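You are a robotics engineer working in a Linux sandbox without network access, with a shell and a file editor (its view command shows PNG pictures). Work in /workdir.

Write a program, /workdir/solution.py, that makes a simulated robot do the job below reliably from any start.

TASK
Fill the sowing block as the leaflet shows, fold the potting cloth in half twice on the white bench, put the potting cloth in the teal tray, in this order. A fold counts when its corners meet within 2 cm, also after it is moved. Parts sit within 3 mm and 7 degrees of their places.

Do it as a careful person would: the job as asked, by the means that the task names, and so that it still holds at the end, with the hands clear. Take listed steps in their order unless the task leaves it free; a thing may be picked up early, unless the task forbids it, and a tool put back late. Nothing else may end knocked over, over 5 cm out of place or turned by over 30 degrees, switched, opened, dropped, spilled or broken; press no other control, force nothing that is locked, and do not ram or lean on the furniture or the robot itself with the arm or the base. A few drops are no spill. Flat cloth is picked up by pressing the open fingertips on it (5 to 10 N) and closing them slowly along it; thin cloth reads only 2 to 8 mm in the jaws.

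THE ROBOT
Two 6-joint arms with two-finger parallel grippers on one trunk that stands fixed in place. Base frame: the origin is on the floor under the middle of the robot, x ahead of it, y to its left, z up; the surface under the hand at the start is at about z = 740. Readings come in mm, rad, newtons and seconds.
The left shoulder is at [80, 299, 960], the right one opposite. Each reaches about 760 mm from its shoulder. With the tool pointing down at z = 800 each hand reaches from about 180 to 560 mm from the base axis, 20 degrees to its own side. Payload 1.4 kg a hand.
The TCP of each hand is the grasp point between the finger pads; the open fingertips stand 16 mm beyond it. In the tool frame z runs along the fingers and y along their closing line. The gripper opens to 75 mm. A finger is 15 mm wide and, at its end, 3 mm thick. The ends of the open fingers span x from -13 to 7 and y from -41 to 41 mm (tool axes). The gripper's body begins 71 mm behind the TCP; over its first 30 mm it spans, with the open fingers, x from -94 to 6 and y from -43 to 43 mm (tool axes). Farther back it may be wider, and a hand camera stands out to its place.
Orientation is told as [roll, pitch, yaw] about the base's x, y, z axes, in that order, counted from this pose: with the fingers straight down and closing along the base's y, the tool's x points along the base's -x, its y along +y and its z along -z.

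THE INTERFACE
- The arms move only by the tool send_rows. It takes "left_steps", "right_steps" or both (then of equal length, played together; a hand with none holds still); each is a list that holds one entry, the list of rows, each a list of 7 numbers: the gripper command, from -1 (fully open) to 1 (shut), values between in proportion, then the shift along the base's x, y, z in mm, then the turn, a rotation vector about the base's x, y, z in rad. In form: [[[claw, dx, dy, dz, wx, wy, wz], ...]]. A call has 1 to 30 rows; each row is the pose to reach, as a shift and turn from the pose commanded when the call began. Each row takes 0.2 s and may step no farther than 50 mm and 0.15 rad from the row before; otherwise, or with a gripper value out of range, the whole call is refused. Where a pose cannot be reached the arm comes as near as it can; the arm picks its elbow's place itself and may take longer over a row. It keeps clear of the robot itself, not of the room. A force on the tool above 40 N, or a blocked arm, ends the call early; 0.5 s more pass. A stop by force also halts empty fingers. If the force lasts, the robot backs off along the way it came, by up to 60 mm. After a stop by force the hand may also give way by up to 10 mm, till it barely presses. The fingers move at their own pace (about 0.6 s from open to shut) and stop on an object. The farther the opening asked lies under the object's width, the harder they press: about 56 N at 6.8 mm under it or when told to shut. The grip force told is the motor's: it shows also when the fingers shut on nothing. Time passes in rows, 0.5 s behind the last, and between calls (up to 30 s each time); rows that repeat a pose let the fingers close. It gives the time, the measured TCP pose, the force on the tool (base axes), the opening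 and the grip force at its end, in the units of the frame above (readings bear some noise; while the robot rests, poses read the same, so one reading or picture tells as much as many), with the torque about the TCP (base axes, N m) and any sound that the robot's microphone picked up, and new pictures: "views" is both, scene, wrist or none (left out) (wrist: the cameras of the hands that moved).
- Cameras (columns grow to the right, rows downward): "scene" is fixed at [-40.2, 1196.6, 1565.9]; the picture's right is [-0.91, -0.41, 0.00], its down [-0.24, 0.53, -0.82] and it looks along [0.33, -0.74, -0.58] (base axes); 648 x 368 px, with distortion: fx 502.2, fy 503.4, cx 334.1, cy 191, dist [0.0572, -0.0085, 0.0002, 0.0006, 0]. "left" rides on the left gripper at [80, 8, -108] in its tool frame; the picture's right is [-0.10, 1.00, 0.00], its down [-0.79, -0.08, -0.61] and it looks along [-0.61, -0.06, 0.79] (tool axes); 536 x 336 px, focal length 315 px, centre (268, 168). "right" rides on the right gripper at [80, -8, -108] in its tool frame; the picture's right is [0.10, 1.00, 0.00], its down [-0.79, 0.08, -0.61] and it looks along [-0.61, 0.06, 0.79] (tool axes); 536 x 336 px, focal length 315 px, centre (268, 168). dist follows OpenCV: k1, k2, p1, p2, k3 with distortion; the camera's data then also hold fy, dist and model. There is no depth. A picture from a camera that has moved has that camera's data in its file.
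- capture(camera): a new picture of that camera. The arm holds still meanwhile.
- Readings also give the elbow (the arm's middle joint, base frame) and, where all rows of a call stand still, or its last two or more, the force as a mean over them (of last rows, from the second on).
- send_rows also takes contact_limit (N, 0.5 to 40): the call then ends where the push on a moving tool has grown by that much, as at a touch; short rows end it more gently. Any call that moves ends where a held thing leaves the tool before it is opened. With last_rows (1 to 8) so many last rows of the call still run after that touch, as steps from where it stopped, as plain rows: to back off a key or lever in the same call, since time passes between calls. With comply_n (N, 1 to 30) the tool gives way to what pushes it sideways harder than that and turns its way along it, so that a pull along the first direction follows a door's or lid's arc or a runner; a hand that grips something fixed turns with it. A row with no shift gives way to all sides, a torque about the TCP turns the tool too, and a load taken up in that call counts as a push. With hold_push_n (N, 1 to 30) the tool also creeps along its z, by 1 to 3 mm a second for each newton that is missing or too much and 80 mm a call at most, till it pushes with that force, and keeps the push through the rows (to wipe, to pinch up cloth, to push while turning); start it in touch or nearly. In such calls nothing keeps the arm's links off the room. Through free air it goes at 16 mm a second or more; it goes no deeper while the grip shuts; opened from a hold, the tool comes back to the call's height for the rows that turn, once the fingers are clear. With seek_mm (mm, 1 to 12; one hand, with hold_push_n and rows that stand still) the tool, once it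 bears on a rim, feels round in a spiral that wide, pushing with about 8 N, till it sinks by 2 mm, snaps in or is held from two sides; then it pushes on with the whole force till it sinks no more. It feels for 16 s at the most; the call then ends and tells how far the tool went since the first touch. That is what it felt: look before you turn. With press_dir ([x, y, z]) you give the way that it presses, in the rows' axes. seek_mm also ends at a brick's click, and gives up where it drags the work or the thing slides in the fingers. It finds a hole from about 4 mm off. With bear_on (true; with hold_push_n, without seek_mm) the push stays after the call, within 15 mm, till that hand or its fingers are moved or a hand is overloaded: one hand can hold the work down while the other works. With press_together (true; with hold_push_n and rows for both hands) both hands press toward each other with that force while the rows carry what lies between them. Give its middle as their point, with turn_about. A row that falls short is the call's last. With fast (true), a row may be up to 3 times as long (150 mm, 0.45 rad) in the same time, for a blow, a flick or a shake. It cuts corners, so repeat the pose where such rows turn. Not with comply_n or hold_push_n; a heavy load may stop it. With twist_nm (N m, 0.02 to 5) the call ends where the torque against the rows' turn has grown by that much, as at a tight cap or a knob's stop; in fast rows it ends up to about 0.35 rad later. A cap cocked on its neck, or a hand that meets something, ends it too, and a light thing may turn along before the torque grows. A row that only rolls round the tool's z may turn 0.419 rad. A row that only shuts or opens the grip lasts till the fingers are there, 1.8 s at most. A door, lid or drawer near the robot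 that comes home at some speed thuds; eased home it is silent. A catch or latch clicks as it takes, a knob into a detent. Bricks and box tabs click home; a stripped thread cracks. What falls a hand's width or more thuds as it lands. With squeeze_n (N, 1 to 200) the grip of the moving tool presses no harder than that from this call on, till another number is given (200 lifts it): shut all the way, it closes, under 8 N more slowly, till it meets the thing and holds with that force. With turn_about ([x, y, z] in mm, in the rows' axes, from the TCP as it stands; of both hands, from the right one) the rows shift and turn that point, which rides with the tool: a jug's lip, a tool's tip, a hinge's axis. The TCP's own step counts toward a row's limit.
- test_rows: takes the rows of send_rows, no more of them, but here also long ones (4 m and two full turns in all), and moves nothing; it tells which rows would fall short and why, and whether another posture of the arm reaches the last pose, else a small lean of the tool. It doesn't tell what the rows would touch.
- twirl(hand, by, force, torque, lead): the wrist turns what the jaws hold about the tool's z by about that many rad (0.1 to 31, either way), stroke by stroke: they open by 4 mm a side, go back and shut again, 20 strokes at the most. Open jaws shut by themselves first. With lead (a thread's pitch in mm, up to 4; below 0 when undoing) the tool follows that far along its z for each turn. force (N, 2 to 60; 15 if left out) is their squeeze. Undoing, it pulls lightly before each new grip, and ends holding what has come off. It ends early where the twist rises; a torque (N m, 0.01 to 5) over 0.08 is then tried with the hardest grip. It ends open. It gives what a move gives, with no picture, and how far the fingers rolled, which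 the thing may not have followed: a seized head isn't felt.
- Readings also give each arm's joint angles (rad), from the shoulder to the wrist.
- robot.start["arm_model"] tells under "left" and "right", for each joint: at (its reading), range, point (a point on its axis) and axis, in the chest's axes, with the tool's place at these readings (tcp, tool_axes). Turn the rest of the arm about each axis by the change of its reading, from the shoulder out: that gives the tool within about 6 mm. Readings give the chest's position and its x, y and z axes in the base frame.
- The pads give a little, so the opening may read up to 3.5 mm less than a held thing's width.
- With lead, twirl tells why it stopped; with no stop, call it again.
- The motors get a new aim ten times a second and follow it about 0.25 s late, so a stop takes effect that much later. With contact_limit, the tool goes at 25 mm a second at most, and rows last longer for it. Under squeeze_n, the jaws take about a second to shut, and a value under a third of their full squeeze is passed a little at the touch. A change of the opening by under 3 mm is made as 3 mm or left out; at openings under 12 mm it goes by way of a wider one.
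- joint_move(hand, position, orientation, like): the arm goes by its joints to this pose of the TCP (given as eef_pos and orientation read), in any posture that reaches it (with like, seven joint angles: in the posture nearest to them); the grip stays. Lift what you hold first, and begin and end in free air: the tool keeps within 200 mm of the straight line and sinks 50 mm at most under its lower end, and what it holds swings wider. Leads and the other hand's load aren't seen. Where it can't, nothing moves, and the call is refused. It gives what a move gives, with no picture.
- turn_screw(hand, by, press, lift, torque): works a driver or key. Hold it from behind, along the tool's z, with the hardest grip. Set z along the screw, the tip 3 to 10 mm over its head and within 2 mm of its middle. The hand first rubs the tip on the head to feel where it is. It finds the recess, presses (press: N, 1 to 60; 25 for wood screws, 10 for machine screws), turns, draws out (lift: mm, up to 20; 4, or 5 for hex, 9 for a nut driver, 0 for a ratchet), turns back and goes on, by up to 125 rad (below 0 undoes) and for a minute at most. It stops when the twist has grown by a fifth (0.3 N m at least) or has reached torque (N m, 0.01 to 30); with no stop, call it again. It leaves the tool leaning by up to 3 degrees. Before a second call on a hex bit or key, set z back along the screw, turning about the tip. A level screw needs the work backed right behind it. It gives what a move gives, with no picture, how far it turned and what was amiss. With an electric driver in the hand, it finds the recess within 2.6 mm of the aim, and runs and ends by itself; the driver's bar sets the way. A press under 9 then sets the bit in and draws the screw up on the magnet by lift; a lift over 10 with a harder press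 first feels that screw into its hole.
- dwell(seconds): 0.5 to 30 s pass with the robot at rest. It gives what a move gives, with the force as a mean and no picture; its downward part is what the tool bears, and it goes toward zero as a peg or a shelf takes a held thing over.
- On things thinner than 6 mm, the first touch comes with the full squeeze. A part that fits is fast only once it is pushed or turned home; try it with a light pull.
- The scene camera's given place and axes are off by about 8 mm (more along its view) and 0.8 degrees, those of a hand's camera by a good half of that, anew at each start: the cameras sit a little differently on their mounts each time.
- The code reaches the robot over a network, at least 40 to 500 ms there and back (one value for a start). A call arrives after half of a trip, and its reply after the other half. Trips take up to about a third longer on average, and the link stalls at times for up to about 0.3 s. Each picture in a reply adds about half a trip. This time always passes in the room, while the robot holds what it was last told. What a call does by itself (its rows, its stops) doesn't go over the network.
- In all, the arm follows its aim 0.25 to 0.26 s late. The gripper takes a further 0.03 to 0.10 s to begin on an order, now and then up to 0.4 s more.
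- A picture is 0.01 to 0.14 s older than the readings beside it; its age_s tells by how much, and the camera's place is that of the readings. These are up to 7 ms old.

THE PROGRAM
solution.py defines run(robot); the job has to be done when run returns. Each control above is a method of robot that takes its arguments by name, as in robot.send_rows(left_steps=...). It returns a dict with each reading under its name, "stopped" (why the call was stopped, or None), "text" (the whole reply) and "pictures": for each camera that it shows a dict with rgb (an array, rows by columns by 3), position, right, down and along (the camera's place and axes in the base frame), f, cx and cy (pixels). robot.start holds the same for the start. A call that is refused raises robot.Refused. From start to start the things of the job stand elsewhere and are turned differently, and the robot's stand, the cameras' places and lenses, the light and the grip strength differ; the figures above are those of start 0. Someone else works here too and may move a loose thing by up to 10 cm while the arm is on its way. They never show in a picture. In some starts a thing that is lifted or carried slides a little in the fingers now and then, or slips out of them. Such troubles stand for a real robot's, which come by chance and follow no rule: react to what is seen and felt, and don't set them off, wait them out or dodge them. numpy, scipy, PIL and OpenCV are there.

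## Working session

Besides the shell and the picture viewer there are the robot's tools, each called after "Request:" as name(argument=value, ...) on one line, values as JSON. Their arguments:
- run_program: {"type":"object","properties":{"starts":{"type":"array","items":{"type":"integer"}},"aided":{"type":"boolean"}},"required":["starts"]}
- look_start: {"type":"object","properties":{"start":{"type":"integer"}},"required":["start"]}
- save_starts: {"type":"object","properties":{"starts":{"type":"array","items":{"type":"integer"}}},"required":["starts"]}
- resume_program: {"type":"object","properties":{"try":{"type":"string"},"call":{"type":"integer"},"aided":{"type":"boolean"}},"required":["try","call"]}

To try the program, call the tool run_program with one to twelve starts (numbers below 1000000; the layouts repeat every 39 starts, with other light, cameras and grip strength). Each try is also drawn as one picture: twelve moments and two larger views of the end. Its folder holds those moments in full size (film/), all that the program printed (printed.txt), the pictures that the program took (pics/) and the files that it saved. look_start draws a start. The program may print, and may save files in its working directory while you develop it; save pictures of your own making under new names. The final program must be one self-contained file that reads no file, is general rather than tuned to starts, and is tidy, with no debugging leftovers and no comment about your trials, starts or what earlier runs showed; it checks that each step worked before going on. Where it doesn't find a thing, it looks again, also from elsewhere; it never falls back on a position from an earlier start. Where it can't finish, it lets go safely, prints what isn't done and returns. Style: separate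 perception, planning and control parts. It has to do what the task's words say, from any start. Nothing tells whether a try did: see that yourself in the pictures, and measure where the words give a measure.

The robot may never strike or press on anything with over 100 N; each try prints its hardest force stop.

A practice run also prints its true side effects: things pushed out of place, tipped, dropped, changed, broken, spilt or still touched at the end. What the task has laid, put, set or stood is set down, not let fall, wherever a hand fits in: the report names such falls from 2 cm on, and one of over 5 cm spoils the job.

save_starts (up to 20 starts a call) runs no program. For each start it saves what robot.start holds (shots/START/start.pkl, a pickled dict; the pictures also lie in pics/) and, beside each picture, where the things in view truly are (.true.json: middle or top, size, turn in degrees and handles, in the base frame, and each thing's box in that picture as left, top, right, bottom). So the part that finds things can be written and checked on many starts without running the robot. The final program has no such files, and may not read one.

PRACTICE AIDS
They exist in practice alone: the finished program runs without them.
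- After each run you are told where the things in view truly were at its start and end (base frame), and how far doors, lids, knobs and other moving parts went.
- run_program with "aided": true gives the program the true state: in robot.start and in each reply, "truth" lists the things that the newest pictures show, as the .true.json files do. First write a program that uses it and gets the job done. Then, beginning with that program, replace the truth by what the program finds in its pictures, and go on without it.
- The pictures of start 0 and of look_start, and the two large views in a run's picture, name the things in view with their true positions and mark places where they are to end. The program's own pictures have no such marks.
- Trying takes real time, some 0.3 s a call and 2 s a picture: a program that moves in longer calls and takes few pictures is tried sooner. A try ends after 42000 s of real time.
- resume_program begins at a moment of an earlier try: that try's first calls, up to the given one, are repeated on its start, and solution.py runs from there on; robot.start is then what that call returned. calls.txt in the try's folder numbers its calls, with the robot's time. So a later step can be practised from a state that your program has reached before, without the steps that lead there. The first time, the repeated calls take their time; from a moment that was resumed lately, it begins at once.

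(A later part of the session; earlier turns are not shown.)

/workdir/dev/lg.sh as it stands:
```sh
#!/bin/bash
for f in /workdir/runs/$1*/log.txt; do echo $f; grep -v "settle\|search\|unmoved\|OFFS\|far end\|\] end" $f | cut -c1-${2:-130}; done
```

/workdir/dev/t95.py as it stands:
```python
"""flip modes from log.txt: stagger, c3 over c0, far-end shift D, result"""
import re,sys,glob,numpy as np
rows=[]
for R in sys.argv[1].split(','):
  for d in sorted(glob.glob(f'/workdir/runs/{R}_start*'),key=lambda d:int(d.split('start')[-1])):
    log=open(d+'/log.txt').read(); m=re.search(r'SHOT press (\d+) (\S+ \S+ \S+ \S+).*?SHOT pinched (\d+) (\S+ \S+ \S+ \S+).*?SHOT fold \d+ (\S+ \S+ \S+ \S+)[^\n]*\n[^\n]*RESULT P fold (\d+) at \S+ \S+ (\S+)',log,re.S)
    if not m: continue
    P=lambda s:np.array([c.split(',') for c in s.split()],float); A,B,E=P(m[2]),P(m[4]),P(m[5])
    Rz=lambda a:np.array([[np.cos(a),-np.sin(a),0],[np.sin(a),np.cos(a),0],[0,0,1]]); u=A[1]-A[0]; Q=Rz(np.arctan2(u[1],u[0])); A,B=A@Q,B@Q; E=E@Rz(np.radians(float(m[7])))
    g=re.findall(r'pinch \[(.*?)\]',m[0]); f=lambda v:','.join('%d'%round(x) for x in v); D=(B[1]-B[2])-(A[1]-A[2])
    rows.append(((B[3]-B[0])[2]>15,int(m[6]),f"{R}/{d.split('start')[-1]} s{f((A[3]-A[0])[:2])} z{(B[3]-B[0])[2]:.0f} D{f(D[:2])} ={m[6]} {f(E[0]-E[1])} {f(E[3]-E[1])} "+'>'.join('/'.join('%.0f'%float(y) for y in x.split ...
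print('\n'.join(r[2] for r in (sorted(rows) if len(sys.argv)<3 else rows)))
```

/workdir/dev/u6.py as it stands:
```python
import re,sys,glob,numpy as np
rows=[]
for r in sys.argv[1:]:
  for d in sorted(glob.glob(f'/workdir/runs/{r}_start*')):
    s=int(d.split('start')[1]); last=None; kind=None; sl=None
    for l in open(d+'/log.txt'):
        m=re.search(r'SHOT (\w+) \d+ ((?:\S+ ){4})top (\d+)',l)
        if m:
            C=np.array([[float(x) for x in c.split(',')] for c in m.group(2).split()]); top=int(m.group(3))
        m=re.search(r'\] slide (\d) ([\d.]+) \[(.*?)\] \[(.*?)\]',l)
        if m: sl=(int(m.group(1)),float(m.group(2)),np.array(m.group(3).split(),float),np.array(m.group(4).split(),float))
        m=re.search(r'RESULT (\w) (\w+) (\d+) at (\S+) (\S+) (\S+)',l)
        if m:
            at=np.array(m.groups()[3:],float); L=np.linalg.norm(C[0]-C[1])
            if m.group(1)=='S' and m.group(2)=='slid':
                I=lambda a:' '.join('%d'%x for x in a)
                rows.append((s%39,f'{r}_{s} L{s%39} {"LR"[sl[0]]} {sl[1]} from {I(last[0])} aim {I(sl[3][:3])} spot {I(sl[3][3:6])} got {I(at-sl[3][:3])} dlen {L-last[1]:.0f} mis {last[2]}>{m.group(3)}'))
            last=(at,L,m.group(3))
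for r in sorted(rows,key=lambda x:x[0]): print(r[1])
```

Request:
run_program(starts=[0,1,6,9,15,18,20,21,5,14,7,10], aided=true)

```text
start 0: the program ran to its end; ended at 744 s after 456 calls; force stops 0; side effects: none; picture: runs/105_start0/film.png
truly, at the start (base frame, mm): sowing block middle [530.0, 283.0, 754.0], turned -99.0 degrees; red seed tube middle [191.0, 462.0, 769.0], turned -167.0 degrees; yellow seed tube middle [397.0, 317.0, 769.0], turned -154.0 degrees; blue seed tube middle [355.0, 449.0, 769.0], turned -170.0 degrees; green seed tube middle [283.0, 448.0, 769.0], turned 57.0 degrees; purple seed tube middle [215.0, 168.0, 769.0], turned -139.0 degrees; soil tamper middle [362.0, 390.0, 775.0], turned -76.0 degrees; dust blower middle [307.0, 318.0, 782.0], turned -17.0 degrees; leaf brush middle [243.0, 263.0, 781.0], turned 118.0 degrees; dropper bottle middle [183.0, 348.0, 780.0], turned -24.0 degrees; seedling dibber middle [330.0, 560.0, 784.0], turned -169.0 degrees; potting cloth middle [420.0, -24.0, 741.0], its own corners [[226.0, 123.0, 742.0], [262.0, -198.0, 741.0], [603.0, -166.0, 741.0], [563.0, 148.0, 756.0]], 100% lying open; white bench top [498.0, 0.0, 740.0], turned -90.0 degrees
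truly, at the end (base frame, mm): sowing block middle [530.0, 283.0, 754.0], turned -99.0 degrees; red seed tube middle [191.0, 462.0, 769.0], turned -167.0 degrees; yellow seed tube middle [397.0, 317.0, 769.0], turned -154.0 degrees; blue seed tube middle [355.0, 449.0, 769.0], turned -170.0 degrees; green seed tube middle [283.0, 448.0, 769.0], turned 57.0 degrees; purple seed tube middle [215.0, 168.0, 769.0], turned -139.0 degrees; soil tamper middle [362.0, 390.0, 775.0], turned -76.0 degrees; dust blower middle [307.0, 318.0, 782.0], turned -17.0 degrees; leaf brush middle [243.0, 263.0, 781.0], turned 118.0 degrees; dropper bottle middle [183.0, 348.0, 780.0], turned -24.0 degrees; seedling dibber middle [330.0, 560.0, 784.0], turned -169.0 degrees; potting cloth middle [462.0, -375.0, 749.0], its own corners [[359.0, -378.0, 756.0], [362.0, -340.0, 745.0], [351.0, -354.0, 745.0], [353.0, -342.0, 756.0]], 28% lying open; white bench top [498.0, 0.0, 740.0], turned -90.0 degrees; teal tray top [461.0, -373.0, 744.0], turned -58.0 degrees; teal tray middle [461.0, -373.0, 752.0], turned -58.0 degrees; potted blunt-leaved haworthia middle [778.0, -340.0, 778.0], turned -95.0 degrees

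start 1: the program ran to its end; ended at 444 s after 270 calls; force stops 0; side effects: none; picture: runs/105_start1/film.png
truly, at the start (base frame, mm): sowing block middle [525.0, 223.0, 754.0], turned -90.0 degrees; red seed tube middle [415.0, 220.0, 769.0], turned -65.0 degrees; yellow seed tube middle [254.0, 227.0, 769.0], turned -5.0 degrees; blue seed tube middle [231.0, 294.0, 769.0], turned 167.0 degrees; green seed tube middle [429.0, 382.0, 769.0], turned -169.0 degrees; purple seed tube middle [333.0, 245.0, 769.0], turned -13.0 degrees; soil tamper middle [321.0, 419.0, 775.0], turned 12.0 degrees; dust blower middle [385.0, 315.0, 782.0], turned -13.0 degrees; leaf brush middle [545.0, 436.0, 781.0], turned 126.0 degrees; dropper bottle middle [351.0, 147.0, 780.0], turned 141.0 degrees; seedling dibber middle [301.0, 297.0, 784.0], turned -159.0 degrees; potting cloth middle [402.0, -83.0, 741.0], its own corners [[241.0, 99.0, 742.0], [214.0, -223.0, 741.0], [556.0, -257.0, 741.0], [582.0, 65.0, 741.0]], 100% lying open; white bench top [548.0, -50.0, 740.0], turned -90.0 degrees; teal tray top [492.0, -460.0, 744.0], turned -71.0 degrees
truly, at the end (base frame, mm): sowing block middle [525.0, 223.0, 754.0], turned -90.0 degrees; red seed tube middle [415.0, 220.0, 769.0], turned -65.0 degrees; blue seed tube middle [231.0, 294.0, 769.0], turned 167.0 degrees; green seed tube middle [429.0, 382.0, 769.0], turned -169.0 degrees; purple seed tube middle [333.0, 245.0, 769.0], turned -13.0 degrees; soil tamper middle [321.0, 419.0, 775.0], turned 12.0 degrees; dust blower middle [385.0, 315.0, 782.0], turned -13.0 degrees; leaf brush middle [545.0, 436.0, 781.0], turned 126.0 degrees; dropper bottle middle [351.0, 147.0, 780.0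], turned 141.0 degrees; potting cloth middle [489.0, -465.0, 749.0], its own corners [[387.0, -417.0, 760.0], [389.0, -426.0, 745.0], [387.0, -423.0, 747.0], [393.0, -412.0, 757.0]], 27% lying open; white bench top [548.0, -50.0, 740.0], turned -90.0 degrees; teal tray top [492.0, -460.0, 744.0], turned -71.0 degrees; teal tray middle [492.0, -460.0, 752.0], turned -71.0 degrees; black point tile middle [251.0, 856.0, 766.0], turned -90.0 degrees; potted olive haworthia middle [813.0, -485.0, 787.0], turned -88.0 degrees; potted blunt-leaved haworthia middle [828.0, -390.0, 778.0], turned -95.0 degrees

start 6: the program ran to its end; ended at 154 s after 76 calls; force stops 0; side effects: none; picture: runs/105_start6/film.png
truly, at the start (base frame, mm): sowing block middle [507.0, 291.0, 754.0], turned 82.0 degrees; red seed tube middle [374.0, 280.0, 769.0], turned -150.0 degrees; yellow seed tube middle [202.0, 419.0, 769.0], turned -90.0 degrees; blue seed tube middle [238.0, 252.0, 769.0], turned 122.0 degrees; green seed tube middle [447.0, 540.0, 769.0], turned 35.0 degrees; purple seed tube middle [292.0, 488.0, 769.0], turned -60.0 degrees; soil tamper middle [458.0, 467.0, 775.0], turned 24.0 degrees; dust blower middle [205.0, 484.0, 782.0], turned 3.0 degrees; leaf brush middle [390.0, 346.0, 781.0], turned -120.0 degrees; dropper bottle middle [319.0, 289.0, 780.0], turned 119.0 degrees; seedling dibber middle [331.0, 183.0, 784.0], turned -120.0 degrees; potting cloth middle [368.0, -44.0, 741.0], its own corners [[191.0, 123.0, 742.0], [193.0, -200.0, 741.0], [536.0, -204.0, 741.0], [534.0, 119.0, 741.0]], 100% lying open; white bench top [498.0, 0.0, 740.0], turned -90.0 degrees; teal tray top [467.0, -382.0, 744.0], turned -116.0 degrees
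truly, at the end (base frame, mm): sowing block middle [507.0, 291.0, 754.0], turned 82.0 degrees; red seed tube middle [374.0, 280.0, 769.0], turned -150.0 degrees; yellow seed tube middle [202.0, 419.0, 769.0], turned -90.0 degrees; blue seed tube middle [238.0, 252.0, 769.0], turned 122.0 degrees; green seed tube middle [447.0, 540.0, 769.0], turned 35.0 degrees; purple seed tube middle [292.0, 488.0, 769.0], turned -60.0 degrees; soil tamper middle [458.0, 467.0, 775.0], turned 24.0 degrees; dust blower middle [205.0, 484.0, 782.0], turned 3.0 degrees; leaf brush middle [390.0, 346.0, 781.0], turned -120.0 degrees; dropper bottle middle [319.0, 289.0, 780.0], turned 119.0 degrees; seedling dibber middle [331.0, 183.0, 784.0], turned -120.0 degrees; potting cloth middle [383.0, -28.0, 742.0], its own corners [[471.0, 137.0, 741.0], [458.0, -186.0, 741.0], [460.0, -189.0, 743.0], [467.0, 130.0, 743.0]], 53% lying open; white bench top [498.0, 0.0, 740.0], turned -90.0 degrees; teal tray top [467.0, -382.0, 744.0], turned -116.0 degrees

start 9: the program ran to its end; ended at 500 s after 295 calls; force stops 0; side effects: none; picture: runs/105_start9/film.png
truly, at the start (base frame, mm): sowing block middle [547.0, 344.0, 754.0], turned -95.0 degrees; red seed tube middle [270.0, 399.0, 769.0], turned 59.0 degrees; yellow seed tube middle [400.0, 237.0, 769.0], turned -167.0 degrees; blue seed tube middle [370.0, 554.0, 769.0], turned 72.0 degrees; green seed tube middle [442.0, 418.0, 769.0], turned 109.0 degrees; purple seed tube middle [268.0, 345.0, 769.0], turned 173.0 degrees; soil tamper middle [294.0, 558.0, 775.0], turned 22.0 degrees; dust blower middle [334.0, 437.0, 782.0], turned -42.0 degrees; leaf brush middle [276.0, 454.0, 781.0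], turned 166.0 degrees; dropper bottle middle [314.0, 255.0, 780.0], turned -116.0 degrees; seedling dibber middle [226.0, 280.0, 784.0], turned 82.0 degrees; potting cloth middle [415.0, 16.0, 741.0], its own corners [[238.0, 183.0, 742.0], [241.0, -141.0, 741.0], [584.0, -144.0, 741.0], [581.0, 180.0, 741.0]], 100% lying open; white bench top [498.0, 50.0, 740.0], turned -90.0 degrees; teal tray top [490.0, -358.0, 744.0], turned -101.0 degrees
truly, at the end (base frame, mm): sowing block middle [547.0, 344.0, 754.0], turned -95.0 degrees; red seed tube middle [270.0, 399.0, 769.0], turned 59.0 degrees; yellow seed tube middle [400.0, 237.0, 769.0], turned -167.0 degrees; blue seed tube middle [370.0, 554.0, 769.0], turned 72.0 degrees; green seed tube middle [442.0, 418.0, 769.0], turned 109.0 degrees; purple seed tube middle [268.0, 345.0, 769.0], turned 173.0 degrees; soil tamper middle [294.0, 558.0, 775.0], turned 22.0 degrees; dust blower middle [334.0, 437.0, 782.0], turned -42.0 degrees; leaf brush middle [276.0, 454.0, 781.0], turned 166.0 degrees; dropper bottle middle [314.0, 255.0, 780.0], turned -116.0 degrees; seedling dibber middle [226.0, 280.0, 784.0], turned 82.0 degrees; potting cloth middle [484.0, -359.0, 749.0], its own corners [[416.0, -269.0, 756.0], [415.0, -276.0, 745.0], [414.0, -271.0, 747.0], [424.0, -268.0, 756.0]], 26% lying open; white bench top [498.0, 50.0, 740.0], turned -90.0 degrees; teal tray top [490.0, -358.0, 744.0], turned -101.0 degrees; teal tray middle [490.0, -358.0, 752.0], turned -101.0 degrees; potted blunt-leaved haworthia middle [778.0, -290.0, 778.0], turned -95.0 degrees

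start 15: the program ran to its end; ended at 916 s after 511 calls; force stops 0; side effects: none; picture: runs/105_start15/film.png
truly, at the start (base frame, mm): sowing block middle [513.0, 250.0, 754.0], turned -90.0 degrees; red seed tube middle [448.0, 517.0, 769.0], turned -33.0 degrees; yellow seed tube middle [391.0, 391.0, 769.0], turned -57.0 degrees; blue seed tube middle [617.0, 228.0, 769.0], turned -140.0 degrees; green seed tube middle [418.0, 140.0, 769.0], turned -138.0 degrees; purple seed tube middle [312.0, 221.0, 769.0], turned 81.0 degrees; soil tamper middle [410.0, 314.0, 775.0], turned 74.0 degrees; dust blower middle [255.0, 264.0, 782.0], turned 180.0 degrees; leaf brush middle [313.0, 337.0, 781.0], turned 169.0 degrees; dropper bottle middle [365.0, 124.0, 780.0], turned -154.0 degrees; seedling dibber middle [234.0, 210.0, 784.0], turned 19.0 degrees; potting cloth middle [479.0, -70.0, 741.0], its own corners [[302.0, 97.0, 742.0], [305.0, -227.0, 741.0], [648.0, -230.0, 741.0], [645.0, 94.0, 741.0]], 100% lying open; white bench top [548.0, -50.0, 740.0], turned -90.0 degrees
truly, at the end (base frame, mm): sowing block middle [513.0, 250.0, 754.0], turned -90.0 degrees; red seed tube middle [448.0, 517.0, 769.0], turned -33.0 degrees; yellow seed tube middle [391.0, 391.0, 769.0], turned -57.0 degrees; blue seed tube middle [617.0, 228.0, 769.0], turned -140.0 degrees; purple seed tube middle [312.0, 221.0, 769.0], turned 81.0 degrees; soil tamper middle [410.0, 314.0, 775.0], turned 74.0 degrees; dust blower middle [255.0, 264.0, 782.0], turned 180.0 degrees; leaf brush middle [313.0, 337.0, 781.0], turned 169.0 degrees; dropper bottle middle [365.0, 124.0, 780.0], turned -154.0 degrees; seedling dibber middle [234.0, 210.0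, 784.0], turned 19.0 degrees; potting cloth middle [491.0, -419.0, 749.0], its own corners [[463.0, -310.0, 759.0], [459.0, -316.0, 745.0], [461.0, -311.0, 747.0], [469.0, -311.0, 751.0]], 27% lying open; white bench top [548.0, -50.0, 740.0], turned -90.0 degrees; teal tray top [489.0, -421.0, 744.0], turned -123.0 degrees; teal tray middle [489.0, -421.0, 752.0], turned -123.0 degrees; potted blunt-leaved haworthia middle [828.0, -390.0, 778.0], turned -95.0 degrees; potted olive haworthia middle [813.0, -485.0, 787.0], turned -88.0 degrees

start 18: the program ran to its end; ended at 514 s after 303 calls; force stops 0; side effects: none; picture: runs/105_start18/film.png
truly, at the start (base frame, mm): sowing block middle [513.0, 250.0, 754.0], turned -90.0 degrees; red seed tube middle [353.0, 147.0, 769.0], turned -18.0 degrees; yellow seed tube middle [602.0, 287.0, 769.0], turned -15.0 degrees; blue seed tube middle [416.0, 215.0, 769.0], turned 100.0 degrees; green seed tube middle [319.0, 269.0, 769.0], turned -84.0 degrees; purple seed tube middle [530.0, 444.0, 769.0], turned 99.0 degrees; soil tamper middle [295.0, 418.0, 775.0], turned 34.0 degrees; dust blower middle [258.0, 311.0, 782.0], turned -8.0 degrees; leaf brush middle [334.0, 345.0, 781.0], turned 71.0 degrees; dropper bottle middle [402.0, 302.0, 780.0], turned 41.0 degrees; seedling dibber middle [299.0, 122.0, 784.0], turned -12.0 degrees; potting cloth middle [418.0, -92.0, 741.0], its own corners [[237.0, 71.0, 742.0], [248.0, -253.0, 741.0], [590.0, -248.0, 741.0], [580.0, 76.0, 741.0]], 100% lying open; white bench top [548.0, -50.0, 740.0], turned -90.0 degrees; sowing leaflet middle [744.0, 192.0, 873.0], turned -92.0 degrees
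truly, at the end (base frame, mm): sowing block middle [513.0, 250.0, 754.0], turned -90.0 degrees; yellow seed tube middle [602.0, 287.0, 769.0], turned -15.0 degrees; purple seed tube middle [530.0, 444.0, 769.0], turned 99.0 degrees; soil tamper middle [295.0, 418.0, 775.0], turned 34.0 degrees; leaf brush middle [334.0, 345.0, 781.0], turned 71.0 degrees; dropper bottle middle [402.0, 302.0, 780.0], turned 41.0 degrees; potting cloth middle [427.0, -444.0, 749.0], its own corners [[372.0, -345.0, 759.0], [372.0, -353.0, 745.0], [373.0, -347.0, 747.0], [376.0, -345.0, 756.0]], 27% lying open; white bench top [548.0, -50.0, 740.0], turned -90.0 degrees; teal tray top [428.0, -447.0, 744.0], turned -105.0 degrees; teal tray middle [428.0, -447.0, 752.0], turned -105.0 degrees; black point tile middle [251.0, 856.0, 766.0], turned -90.0 degrees

start 20: the program ran to its end; ended at 640 s after 400 calls; force stops 0; side effects: none; picture: runs/105_start20/film.png
truly, at the start (base frame, mm): sowing block middle [619.0, 312.0, 754.0], turned -78.0 degrees; red seed tube middle [405.0, 271.0, 769.0], turned 20.0 degrees; yellow seed tube middle [355.0, 178.0, 769.0], turned -127.0 degrees; blue seed tube middle [467.0, 542.0, 769.0], turned 150.0 degrees; green seed tube middle [284.0, 150.0, 769.0], turned -169.0 degrees; purple seed tube middle [311.0, 413.0, 769.0], turned 33.0 degrees; soil tamper middle [463.0, 188.0, 775.0], turned 32.0 degrees; dust blower middle [315.0, 355.0, 782.0], turned 109.0 degrees; leaf brush middle [493.0, 387.0, 781.0], turned 30.0 degrees; dropper bottle middle [475.0, 254.0, 780.0], turned -88.0 degrees; seedling dibber middle [342.0, 236.0, 784.0], turned -52.0 degrees; potting cloth middle [497.0, -42.0,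 741.0], its own corners [[312.0, 116.0, 742.0], [331.0, -207.0, 741.0], [673.0, -193.0, 741.0], [654.0, 130.0, 741.0]], 100% lying open; white bench top [598.0, 0.0, 740.0], turned -90.0 degrees; teal tray top [443.0, -328.0, 744.0], turned -88.0 degrees; teal tray middle [443.0, -328.0, 752.0], turned -88.0 degrees
truly, at the end (base frame, mm): sowing block middle [619.0, 312.0, 754.0], turned -78.0 degrees; red seed tube middle [405.0, 271.0, 769.0], turned 20.0 degrees; yellow seed tube middle [355.0, 178.0, 769.0], turned -127.0 degrees; blue seed tube middle [467.0, 542.0, 769.0], turned 150.0 degrees; green seed tube middle [283.0, 152.0, 769.0], turned -170.0 degrees; purple seed tube middle [311.0, 413.0, 769.0], turned 33.0 degrees; soil tamper middle [463.0, 188.0, 775.0], turned 32.0 degrees; dust blower middle [315.0, 355.0, 782.0], turned 109.0 degrees; leaf brush middle [493.0, 387.0, 781.0], turned 30.0 degrees; dropper bottle middle [475.0, 254.0, 780.0], turned -88.0 degrees; seedling dibber middle [342.0, 236.0, 784.0], turned -52.0 degrees; potting cloth middle [431.0, -323.0, 749.0], its own corners [[329.0, -272.0, 753.0], [348.0, -266.0, 745.0], [325.0, -289.0, 745.0], [341.0, -254.0, 755.0]], 28% lying open; white bench top [598.0, 0.0, 740.0], turned -90.0 degrees; teal tray top [443.0, -328.0, 744.0], turned -88.0 degrees; teal tray middle [443.0, -328.0, 752.0], turned -88.0 degrees; black point tile middle [301.0, 906.0, 766.0], turned -90.0 degrees

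start 21: the program ran to its end; ended at 550 s after 328 calls; force stops 0; side effects: none; picture: runs/105_start21/film.png
truly, at the start (base frame, mm): sowing block middle [612.0, 335.0, 754.0], turned -94.0 degrees; red seed tube middle [494.0, 226.0, 769.0], turned -112.0 degrees; yellow seed tube middle [308.0, 340.0, 769.0], turned -166.0 degrees; blue seed tube middle [475.0, 394.0, 769.0], turned 92.0 degrees; green seed tube middle [363.0, 478.0, 769.0], turned 91.0 degrees; purple seed tube middle [433.0, 273.0, 769.0], turned -38.0 degrees; soil tamper middle [433.0, 333.0, 775.0], turned 121.0 degrees; dust blower middle [317.0, 173.0, 782.0], turned 145.0 degrees; leaf brush middle [392.0, 387.0, 781.0], turned -93.0 degrees; dropper bottle middle [430.0, 156.0, 780.0], turned 169.0 degrees; seedling dibber middle [490.0, 284.0, 784.0], turned -67.0 degrees; potting cloth middle [454.0, -42.0, 741.0], its own corners [[289.0, 137.0, 742.0], [269.0, -186.0, 741.0], [611.0, -213.0, 741.0], [631.0, 110.0, 741.0]], 100% lying open; white bench top [598.0, 0.0, 740.0], turned -90.0 degrees
truly, at the end (base frame, mm): sowing block middle [612.0, 335.0, 754.0], turned -94.0 degrees; red seed tube middle [494.0, 226.0, 769.0], turned -112.0 degrees; yellow seed tube middle [308.0, 340.0, 769.0], turned -166.0 degrees; blue seed tube middle [475.0, 394.0, 769.0], turned 92.0 degrees; green seed tube middle [363.0, 478.0, 769.0], turned 91.0 degrees; soil tamper middle [433.0, 333.0, 775.0], turned 121.0 degrees; dust blower middle [317.0, 173.0, 782.0], turned 145.0 degrees; leaf brush middle [392.0, 387.0, 781.0], turned -93.0 degrees; potting cloth middle [462.0, -364.0, 749.0], its own corners [[426.0, -258.0, 758.0], [425.0, -265.0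, 745.0], [425.0, -259.0, 747.0], [431.0, -259.0, 757.0]], 27% lying open; white bench top [598.0, 0.0, 740.0], turned -90.0 degrees; teal tray top [470.0, -365.0, 744.0], turned -122.0 degrees; teal tray middle [470.0, -365.0, 752.0], turned -122.0 degrees; black point tile middle [301.0, 906.0, 766.0], turned -90.0 degrees

start 5: the program ran to its end; ended at 479 s after 266 calls; force stops 0; side effects: none; picture: runs/105_start5/film.png
truly, at the start (base frame, mm): sowing block middle [552.0, 247.0, 754.0], turned -92.0 degrees; red seed tube middle [434.0, 128.0, 769.0], turned 61.0 degrees; yellow seed tube middle [655.0, 185.0, 769.0], turned 112.0 degrees; blue seed tube middle [374.0, 401.0, 769.0], turned 175.0 degrees; green seed tube middle [414.0, 239.0, 769.0], turned 2.0 degrees; purple seed tube middle [431.0, 354.0, 769.0], turned 33.0 degrees; soil tamper middle [368.0, 122.0, 775.0], turned 123.0 degrees; dust blower middle [323.0, 227.0, 782.0], turned -148.0 degrees; leaf brush middle [313.0, 382.0, 781.0], turned 122.0 degrees; dropper bottle middle [304.0, 125.0, 780.0], turned -137.0 degrees; seedling dibber middle [524.0, 418.0, 784.0], turned -65.0 degrees; potting cloth middle [533.0, -92.0, 741.0], its own corners [[353.0, 71.0, 742.0], [362.0, -252.0, 741.0], [705.0, -248.0, 741.0], [695.0, 75.0, 741.0]], 100% lying open; white bench top [598.0, -50.0, 740.0], turned -90.0 degrees; teal tray top [561.0, -403.0, 744.0], turned -100.0 degrees
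truly, at the end (base frame, mm): sowing block middle [552.0, 247.0, 754.0], turned -92.0 degrees; red seed tube middle [434.0, 128.0, 769.0], turned 61.0 degrees; blue seed tube middle [374.0, 401.0, 769.0], turned 175.0 degrees; purple seed tube middle [431.0, 354.0, 769.0], turned 33.0 degrees; dust blower middle [323.0, 227.0, 782.0], turned -148.0 degrees; leaf brush middle [313.0, 382.0, 781.0], turned 122.0 degrees; seedling dibber middle [524.0, 418.0, 784.0], turned -65.0 degrees; potting cloth middle [553.0, -405.0, 749.0], its own corners [[483.0, -323.0, 758.0], [481.0, -326.0, 745.0], [479.0, -321.0, 747.0], [485.0, -319.0, 756.0]], 26% lying open; teal tray top [561.0, -403.0, 744.0], turned -100.0 degrees; teal tray middle [561.0, -403.0, 752.0], turned -100.0 degrees; potted blunt-leaved haworthia middle [878.0, -390.0, 778.0], turned -95.0 degrees; black point tile middle [301.0, 856.0, 766.0], turned -90.0 degrees; potted olive haworthia middle [863.0, -485.0, 787.0], turned -88.0 degrees

start 14: the program ran to its end; ended at 490 s after 266 calls; force stops 0; side effects: none; picture: runs/105_start14/film.png
truly, at the start (base frame, mm): sowing block middle [530.0, 311.0, 754.0], turned 97.0 degrees; red seed tube middle [489.0, 528.0, 769.0], turned -122.0 degrees; yellow seed tube middle [354.0, 434.0, 769.0], turned -107.0 degrees; blue seed tube middle [308.0, 383.0, 769.0], turned 69.0 degrees; green seed tube middle [312.0, 177.0, 769.0], turned -6.0 degrees; purple seed tube middle [419.0, 351.0, 769.0], turned -129.0 degrees; soil tamper middle [252.0, 380.0, 775.0], turned 117.0 degrees; dust blower middle [331.0, 310.0, 782.0], turned -11.0 degrees; leaf brush middle [412.0, 170.0, 781.0], turned -116.0 degrees; dropper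 bottle middle [249.0, 442.0, 780.0], turned 120.0 degrees; seedling dibber middle [274.0, 267.0, 784.0], turned 10.0 degrees; potting cloth middle [418.0, -33.0, 741.0], its own corners [[242.0, 135.0, 742.0], [243.0, -189.0, 741.0], [586.0, -194.0, 741.0], [585.0, 130.0, 741.0]], 100% lying open; white bench top [548.0, 0.0, 740.0], turned -90.0 degrees; sowing leaflet middle [745.0, 326.0, 873.0], turned -91.0 degrees
truly, at the end (base frame, mm): sowing block middle [530.0, 311.0, 754.0], turned 97.0 degrees; red seed tube middle [489.0, 528.0, 769.0], turned -122.0 degrees; yellow seed tube middle [354.0, 434.0, 769.0], turned -107.0 degrees; blue seed tube middle [308.0, 383.0, 769.0], turned 69.0 degrees; green seed tube middle [312.0, 177.0, 769.0], turned -6.0 degrees; purple seed tube middle [419.0, 351.0, 769.0], turned -129.0 degrees; soil tamper middle [252.0, 380.0, 775.0], turned 117.0 degrees; dust blower middle [331.0, 310.0, 782.0], turned -11.0 degrees; leaf brush middle [412.0, 170.0, 781.0], turned -116.0 degrees; dropper bottle middle [249.0, 442.0, 780.0], turned 120.0 degrees; seedling dibber middle [274.0, 267.0, 784.0], turned 10.0 degrees; potting cloth middle [441.0, -398.0, 749.0], its own corners [[344.0, -355.0, 761.0], [340.0, -358.0, 745.0], [339.0, -356.0, 747.0], [348.0, -341.0, 758.0]], 27% lying open; teal tray top [449.0, -399.0, 744.0], turned -76.0 degrees; teal tray middle [449.0, -399.0, 752.0], turned -76.0 degrees

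start 7: the program ran to its end; ended at 516 s after 271 calls; force stops 0; side effects: none; picture: runs/105_start7/film.png
truly, at the start (base frame, mm): sowing block middle [617.0, 266.0, 754.0], turned -76.0 degrees; red seed tube middle [300.0, 316.0, 769.0], turned 81.0 degrees; yellow seed tube middle [475.0, 267.0, 769.0], turned 94.0 degrees; blue seed tube middle [442.0, 224.0, 769.0], turned -95.0 degrees; green seed tube middle [427.0, 299.0, 769.0], turned 68.0 degrees; purple seed tube middle [488.0, 97.0, 769.0], turned -180.0 degrees; soil tamper middle [314.0, 243.0, 775.0], turned -94.0 degrees; dust blower middle [444.0, 363.0, 782.0], turned 163.0 degrees; leaf brush middle [475.0, 55.0, 782.0], turned 112.0 degrees; dropper bottle middle [448.0, 424.0, 780.0], turned 45.0 degrees; seedling dibber middle [393.0, 209.0, 784.0], turned -109.0 degrees; potting cloth middle [532.0, -113.0, 741.0], its own corners [[361.0, 59.0, 742.0], [352.0, -264.0, 741.0], [695.0, -278.0, 741.0], [701.0, 45.0, 741.0]], 100% lying open; white bench top [598.0, -100.0, 740.0], turned -90.0 degrees; black point tile middle [301.0, 806.0, 766.0], turned -90.0 degrees
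truly, at the end (base frame, mm): sowing block middle [617.0, 266.0, 754.0], turned -76.0 degrees; red seed tube middle [300.0, 316.0, 769.0], turned 81.0 degrees; yellow seed tube middle [475.0, 267.0, 769.0], turned 94.0 degrees; blue seed tube middle [442.0, 224.0, 769.0], turned -95.0 degrees; green seed tube middle [427.0, 299.0, 769.0], turned 68.0 degrees; purple seed tube middle [470.0, 130.0, 752.0], turned -151.0 degrees; soil tamper middle [314.0, 243.0, 775.0], turned -94.0 degrees; dust blower middle [444.0, 363.0, 782.0], turned 163.0 degrees; leaf brush middle [448.0, 92.0, 754.0], turned 34.0 degrees; dropper bottle middle [448.0, 424.0, 780.0], turned 45.0 degrees; seedling dibber middle [393.0, 209.0, 784.0], turned -109.0 degrees; potting cloth middle [410.0, -478.0, 749.0], its own corners [[328.0, -401.0, 755.0], [328.0, -416.0, 745.0], [324.0, -412.0, 747.0], [334.0, -394.0, 752.0]], 27% lying open; white bench top [598.0, -100.0, 740.0], turned -90.0 degrees; teal tray top [419.0, -475.0, 744.0], turned -95.0 degrees; teal tray middle [419.0, -475.0, 752.0], turned -95.0 degrees; black point tile middle [301.0, 806.0, 766.0], turned -90.0 degrees

start 10: the program ran to its end; ended at 506 s after 293 calls; force stops 0; side effects: none; picture: runs/105_start10/film.png
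truly, at the start (base frame, mm): sowing block middle [654.0, 307.0, 754.0], turned -89.0 degrees; red seed tube middle [458.0, 360.0, 769.0], turned -51.0 degrees; yellow seed tube middle [438.0, 460.0, 769.0], turned 93.0 degrees; blue seed tube middle [549.0, 376.0, 769.0], turned 30.0 degrees; green seed tube middle [401.0, 335.0, 769.0], turned 91.0 degrees; purple seed tube middle [388.0, 422.0, 769.0], turned -106.0 degrees; soil tamper middle [553.0, 217.0, 775.0], turned -178.0 degrees; dust blower middle [352.0, 210.0, 782.0], turned 31.0 degrees; leaf brush middle [555.0, 131.0, 781.0], turned 130.0 degrees; dropper bottle middle [345.0, 124.0, 780.0], turned -105.0 degrees; seedling dibber middle [463.0, 202.0, 784.0], turned -110.0 degrees; potting cloth middle [584.0, -90.0, 741.0], its own corners [[400.0, 69.0, 742.0], [417.0, -254.0, 741.0], [760.0, -241.0, 741.0], [740.0, 78.0, 752.0]], 100% lying open; white bench top [648.0, -50.0, 740.0], turned -90.0 degrees; teal tray top [594.0, -419.0, 744.0], turned -84.0 degrees; black point tile middle [351.0, 856.0, 766.0], turned -90.0 degrees
truly, at the end (base frame, mm): sowing block middle [654.0, 307.0, 754.0], turned -89.0 degrees; red seed tube middle [458.0, 360.0, 769.0], turned -51.0 degrees; yellow seed tube middle [438.0, 460.0, 769.0], turned 93.0 degrees; blue seed tube middle [549.0, 376.0, 769.0], turned 30.0 degrees; green seed tube middle [401.0, 335.0, 769.0], turned 91.0 degrees; purple seed tube middle [388.0, 422.0, 769.0], turned -106.0 degrees; soil tamper middle [553.0, 217.0, 775.0], turned -178.0 degrees; dust blower middle [352.0, 210.0, 782.0], turned 31.0 degrees; leaf brush middle [555.0, 131.0, 781.0], turned 130.0 degrees; dropper bottle middle [320.0, 140.0, 780.0],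 turned -127.0 degrees; seedling dibber middle [463.0, 202.0, 784.0], turned -110.0 degrees; potting cloth middle [600.0, -424.0, 751.0], its own corners [[519.0, -351.0, 761.0], [514.0, -362.0, 745.0], [513.0, -358.0, 747.0], [525.0, -346.0, 758.0]], 26% lying open; white bench top [648.0, -50.0, 740.0], turned -90.0 degrees; teal tray top [594.0, -419.0, 744.0], turned -84.0 degrees; teal tray middle [594.0, -419.0, 752.0], turned -84.0 degrees; potted blunt-leaved haworthia middle [928.0, -390.0, 778.0], turned -95.0 degrees
```

```bash
cd /workdir/dev; python3 t95.py 105 x 2>&1 | tail -30; python3 u6.py 105 2>&1 | tail -30; python3 t74.py 105 2>&1 | tail -20
```

```text
105/0 s-2,2 z3 D13,-13 =21 -13,7,15 1,7,17 4/4
105/1 s3,-5 z4 D-1,0 =21 2,-4,20 12,-8,16 6/5
105/5 s6,-3 z5 D0,0 =15 0,-5,14 5,-5,11 6/6
105/7 s8,4 z30 D4,-1 =14 10,-3,10 12,-2,6 4/11
105/9 s5,-5 z4 D-1,1 =15 5,-3,11 7,-7,11 4/3
105/10 s6,-4 z5 D0,1 =23 2,-8,21 13,-11,15 4/3
105/14 s5,-4 z4 D3,1 =27 2,-19,19 8,-13,15 6/4
105/15 s9,2 z31 D2,-2 =16 3,-4,15 7,-7,7 3/9
105/18 s6,-3 z4 D-1,-1 =15 0,-2,15 4,-2,12 8/9
105/20 s6,-4 z5 D22,-24 =32 -12,19,8 -4,7,9 7/12
105/21 s5,-2 z3 D0,1 =14 3,1,13 5,-4,12 4/6
105_0 L0 L 0.0 from 378 -32 0 aim 450 36 0 spot 35 36 6 got -7 1 -2 dlen -46 mis 7>5
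105_0 L0 R 0.8 from 443 37 -2 aim 505 -125 86 spot -39 -10 0 got 14 8 -18 dlen 36 mis 5>5
105_0 L0 R 0.0 from 519 -117 68 aim 480 -133 88 spot 40 95 21 got 5 2 0 dlen 2 mis 5>5
105_1 L1 R 0.2 from 379 -106 1 aim 465 -172 82 spot -39 -76 0 got 7 2 -5 dlen 0 mis 7>7
105_5 L5 R 1.2 from 392 -72 2 aim 481 -98 90 spot -38 -81 -3 got 12 15 -10 dlen -4 mis 6>6
105_7 L7 R 0.3 from 387 -52 0 aim 510 -69 90 spot -29 -72 -15 got 5 -5 0 dlen 5 mis 10>8
105_9 L9 R 1.0 from 382 -15 2 aim 494 -64 87 spot -39 -52 0 got 7 3 -4 dlen -0 mis 7>6
105_10 L10 R 1.1 from 387 -20 2 aim 515 -77 90 spot -39 -21 0 got 8 7 -10 dlen -0 mis 7>7
105_14 L14 R 0.7 from 384 -36 2 aim 493 -112 91 spot -39 -51 0 got 12 15 -14 dlen 0 mis 5>7
105_15 L15 L 1.2 from 382 -65 -1 aim 354 -160 89 spot -19 99 -149 got -1 4 1 dlen -4 mis 8>7
105_15 L15 R 0.3 from 353 -156 90 aim 440 -148 91 spot 3 -74 13 got 2 -13 -1 dlen -1 mis 7>8
105_18 L18 R 0.1 from 384 -77 2 aim 470 -155 84 spot -39 -67 0 got 8 5 -7 dlen -0 mis 7>6
105_20 L20 R 0.6 from 382 -17 -1 aim 497 -1 86 spot -12 -100 -46 got 2 11 -8 dlen 1 mis 6>7
105_20 L20 L 0.1 from 499 10 78 aim 515 25 86 spot 12 -62 1330 got -1 -3 -2 dlen -1 mis 7>6
105_20 L20 R 0.4 from 514 22 84 aim 516 10 81 spot -10 -59 -49 got 2 0 -1 dlen 1 mis 6>7
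105_20 L20 R 0.1 from 518 10 80 aim 503 -12 89 spot -15 77 39 got 2 4 0 dlen -1 mis 7>5
105_21 L21 L 0.9 from 385 5 -2 aim 426 39 -3 spot 45 45 10 got -9 -1 1 dlen 0 mis 5>5
105_21 L21 R 0.6 from 417 38 -2 aim 495 -69 93 spot -39 -19 0 got 10 12 -14 dlen 1 mis 5>5
105_start5    out -10.2 in0 37.4,-15.3 in3 31.7,-12.4 dz  1.1 z03  -2| D   0,  0 z  -5 6.2
105_start18   out  -8.5 in0 39.0,-14.1 in3 33.1,-11.4 dz  1.1 z03  -2| D  -1, -1 z  -4 8.0
105_start7    out  -6.1 in0 41.4, -9.1 in3 33.4,-13.1 dz  1.5 z03  -1| D   4, -1 z -30 3.5
105_start10   out  -8.0 in0 39.9,-14.6 in3 34.0,-10.8 dz  1.5 z03  -2| D  -0,  1 z  -5 3.6
105_start21   out  -6.9 in0 39.9,-12.9 in3 35.4,-10.8 dz  1.5 z03  -3| D  -0,  1 z  -3 4.4
105_start15   out  -2.3 in0 45.1, -9.6 in3 36.2,-11.2 dz  1.6 z03  -1| D   2, -2 z -31 3.1
105_start1    out  -5.6 in0 39.8,-15.7 in3 36.3,-10.4 dz  1.7 z03  -2| D  -1, -0 z  -4 6.1
105_start20   out  -4.8 in0 43.1,-16.3 in3 36.9,-12.6 dz  1.7 z03  -9| D  22,-24 z  -5 7.3
105_start14   out  -3.4 in0 42.4,-14.8 in3 37.4,-10.9 dz  1.4 z03  -2| D   3,  1 z  -4 6.5
105_start9    out  -5.0 in0 42.8,-15.3 in3 38.0, -9.9 dz  1.6 z03  -2| D  -1,  1 z  -4 4.0
105_start0    out  -7.6 in0 40.4,-10.6 in3 42.4,-12.5 dz  1.3 z03  -1| D  13,-13 z  -3 4.0
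```

```bash
cd /workdir/dev; ./lg.sh 105_start6 | tail -40; cat v1.py; wc -l ../src/*
```

```text
/workdir/runs/105_start6/log.txt
[0 0s] RESULT {'sq': 22}
[40 67s] SHOT start 40 191,123,2 193,-200,1 536,-204,1 534,119,1 top 3 g 75.0 0.0
[40 67s] RESULT O start 0 at 364 -40 1 | -171,165 -173,-158 170,-166 172,157
[40 67s] drape 0.2 [307, -23, -1, 13, 12, 13, 12, 0, 0, 8, 5, 20, 20]
[56 100s]   pinch [2.5, 2.5]
[74 138s] SHOT fold 74 471,137,1 458,-186,1 460,-189,3 467,130,3 top 18 g 24.5 0.0
[74 138s] RESULT S fold 8 at 383 -28 -1 | 85,166 77,-157 79,-160 81,159
[74 138s] flip inf False
[74 138s] slide 0 2.6 [ 491. -132.   90.] [384.  49.  -3.  -5.  79. 696.   0.   0.]
[74 138s] RESULT FAILED e 2556, in persist
    if step(attempt):
       ~~~~^^^^^^^^^
  File "solution.py", line 2651, in step
    self.slide(goal, leeway)
    ~~~~~~~~~~^^^^^^^^^^^^^^
  File "solution.py", line 2573, in slide
    raise Failure("no hand can shift the cloth")
<run_path>.Failure: no hand can shift the cloth

[76 154s] SHOT end 76 471,137,1 458,-186,1 460,-189,3 467,130,3 top 18 g 24.5 0.0
V={n:dict(sq=22) for n in (1,6,15,20,5,7)}
def vary(F,v): Press.FIRM=v.get('sq',200)
   157 ../src/00_head.py
   158 ../src/10_things.py
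    90 ../src/12_parts.py
   324 ../src/20_see.py
   114 ../src/25_seeparts.py
   100 ../src/28_seecloth.py
   135 ../src/40_plan.py
   167 ../src/44_grasps.py
   487 ../src/46_folds.py
   174 ../src/60_control.py
    78 ../src/64_press.py
   220 ../src/70_survey.py
   201 ../src/74_fill.py
    95 ../src/76_watch.py
   208 ../src/78_fold.py
    21 ../src/90_run.py
  2729 total
```

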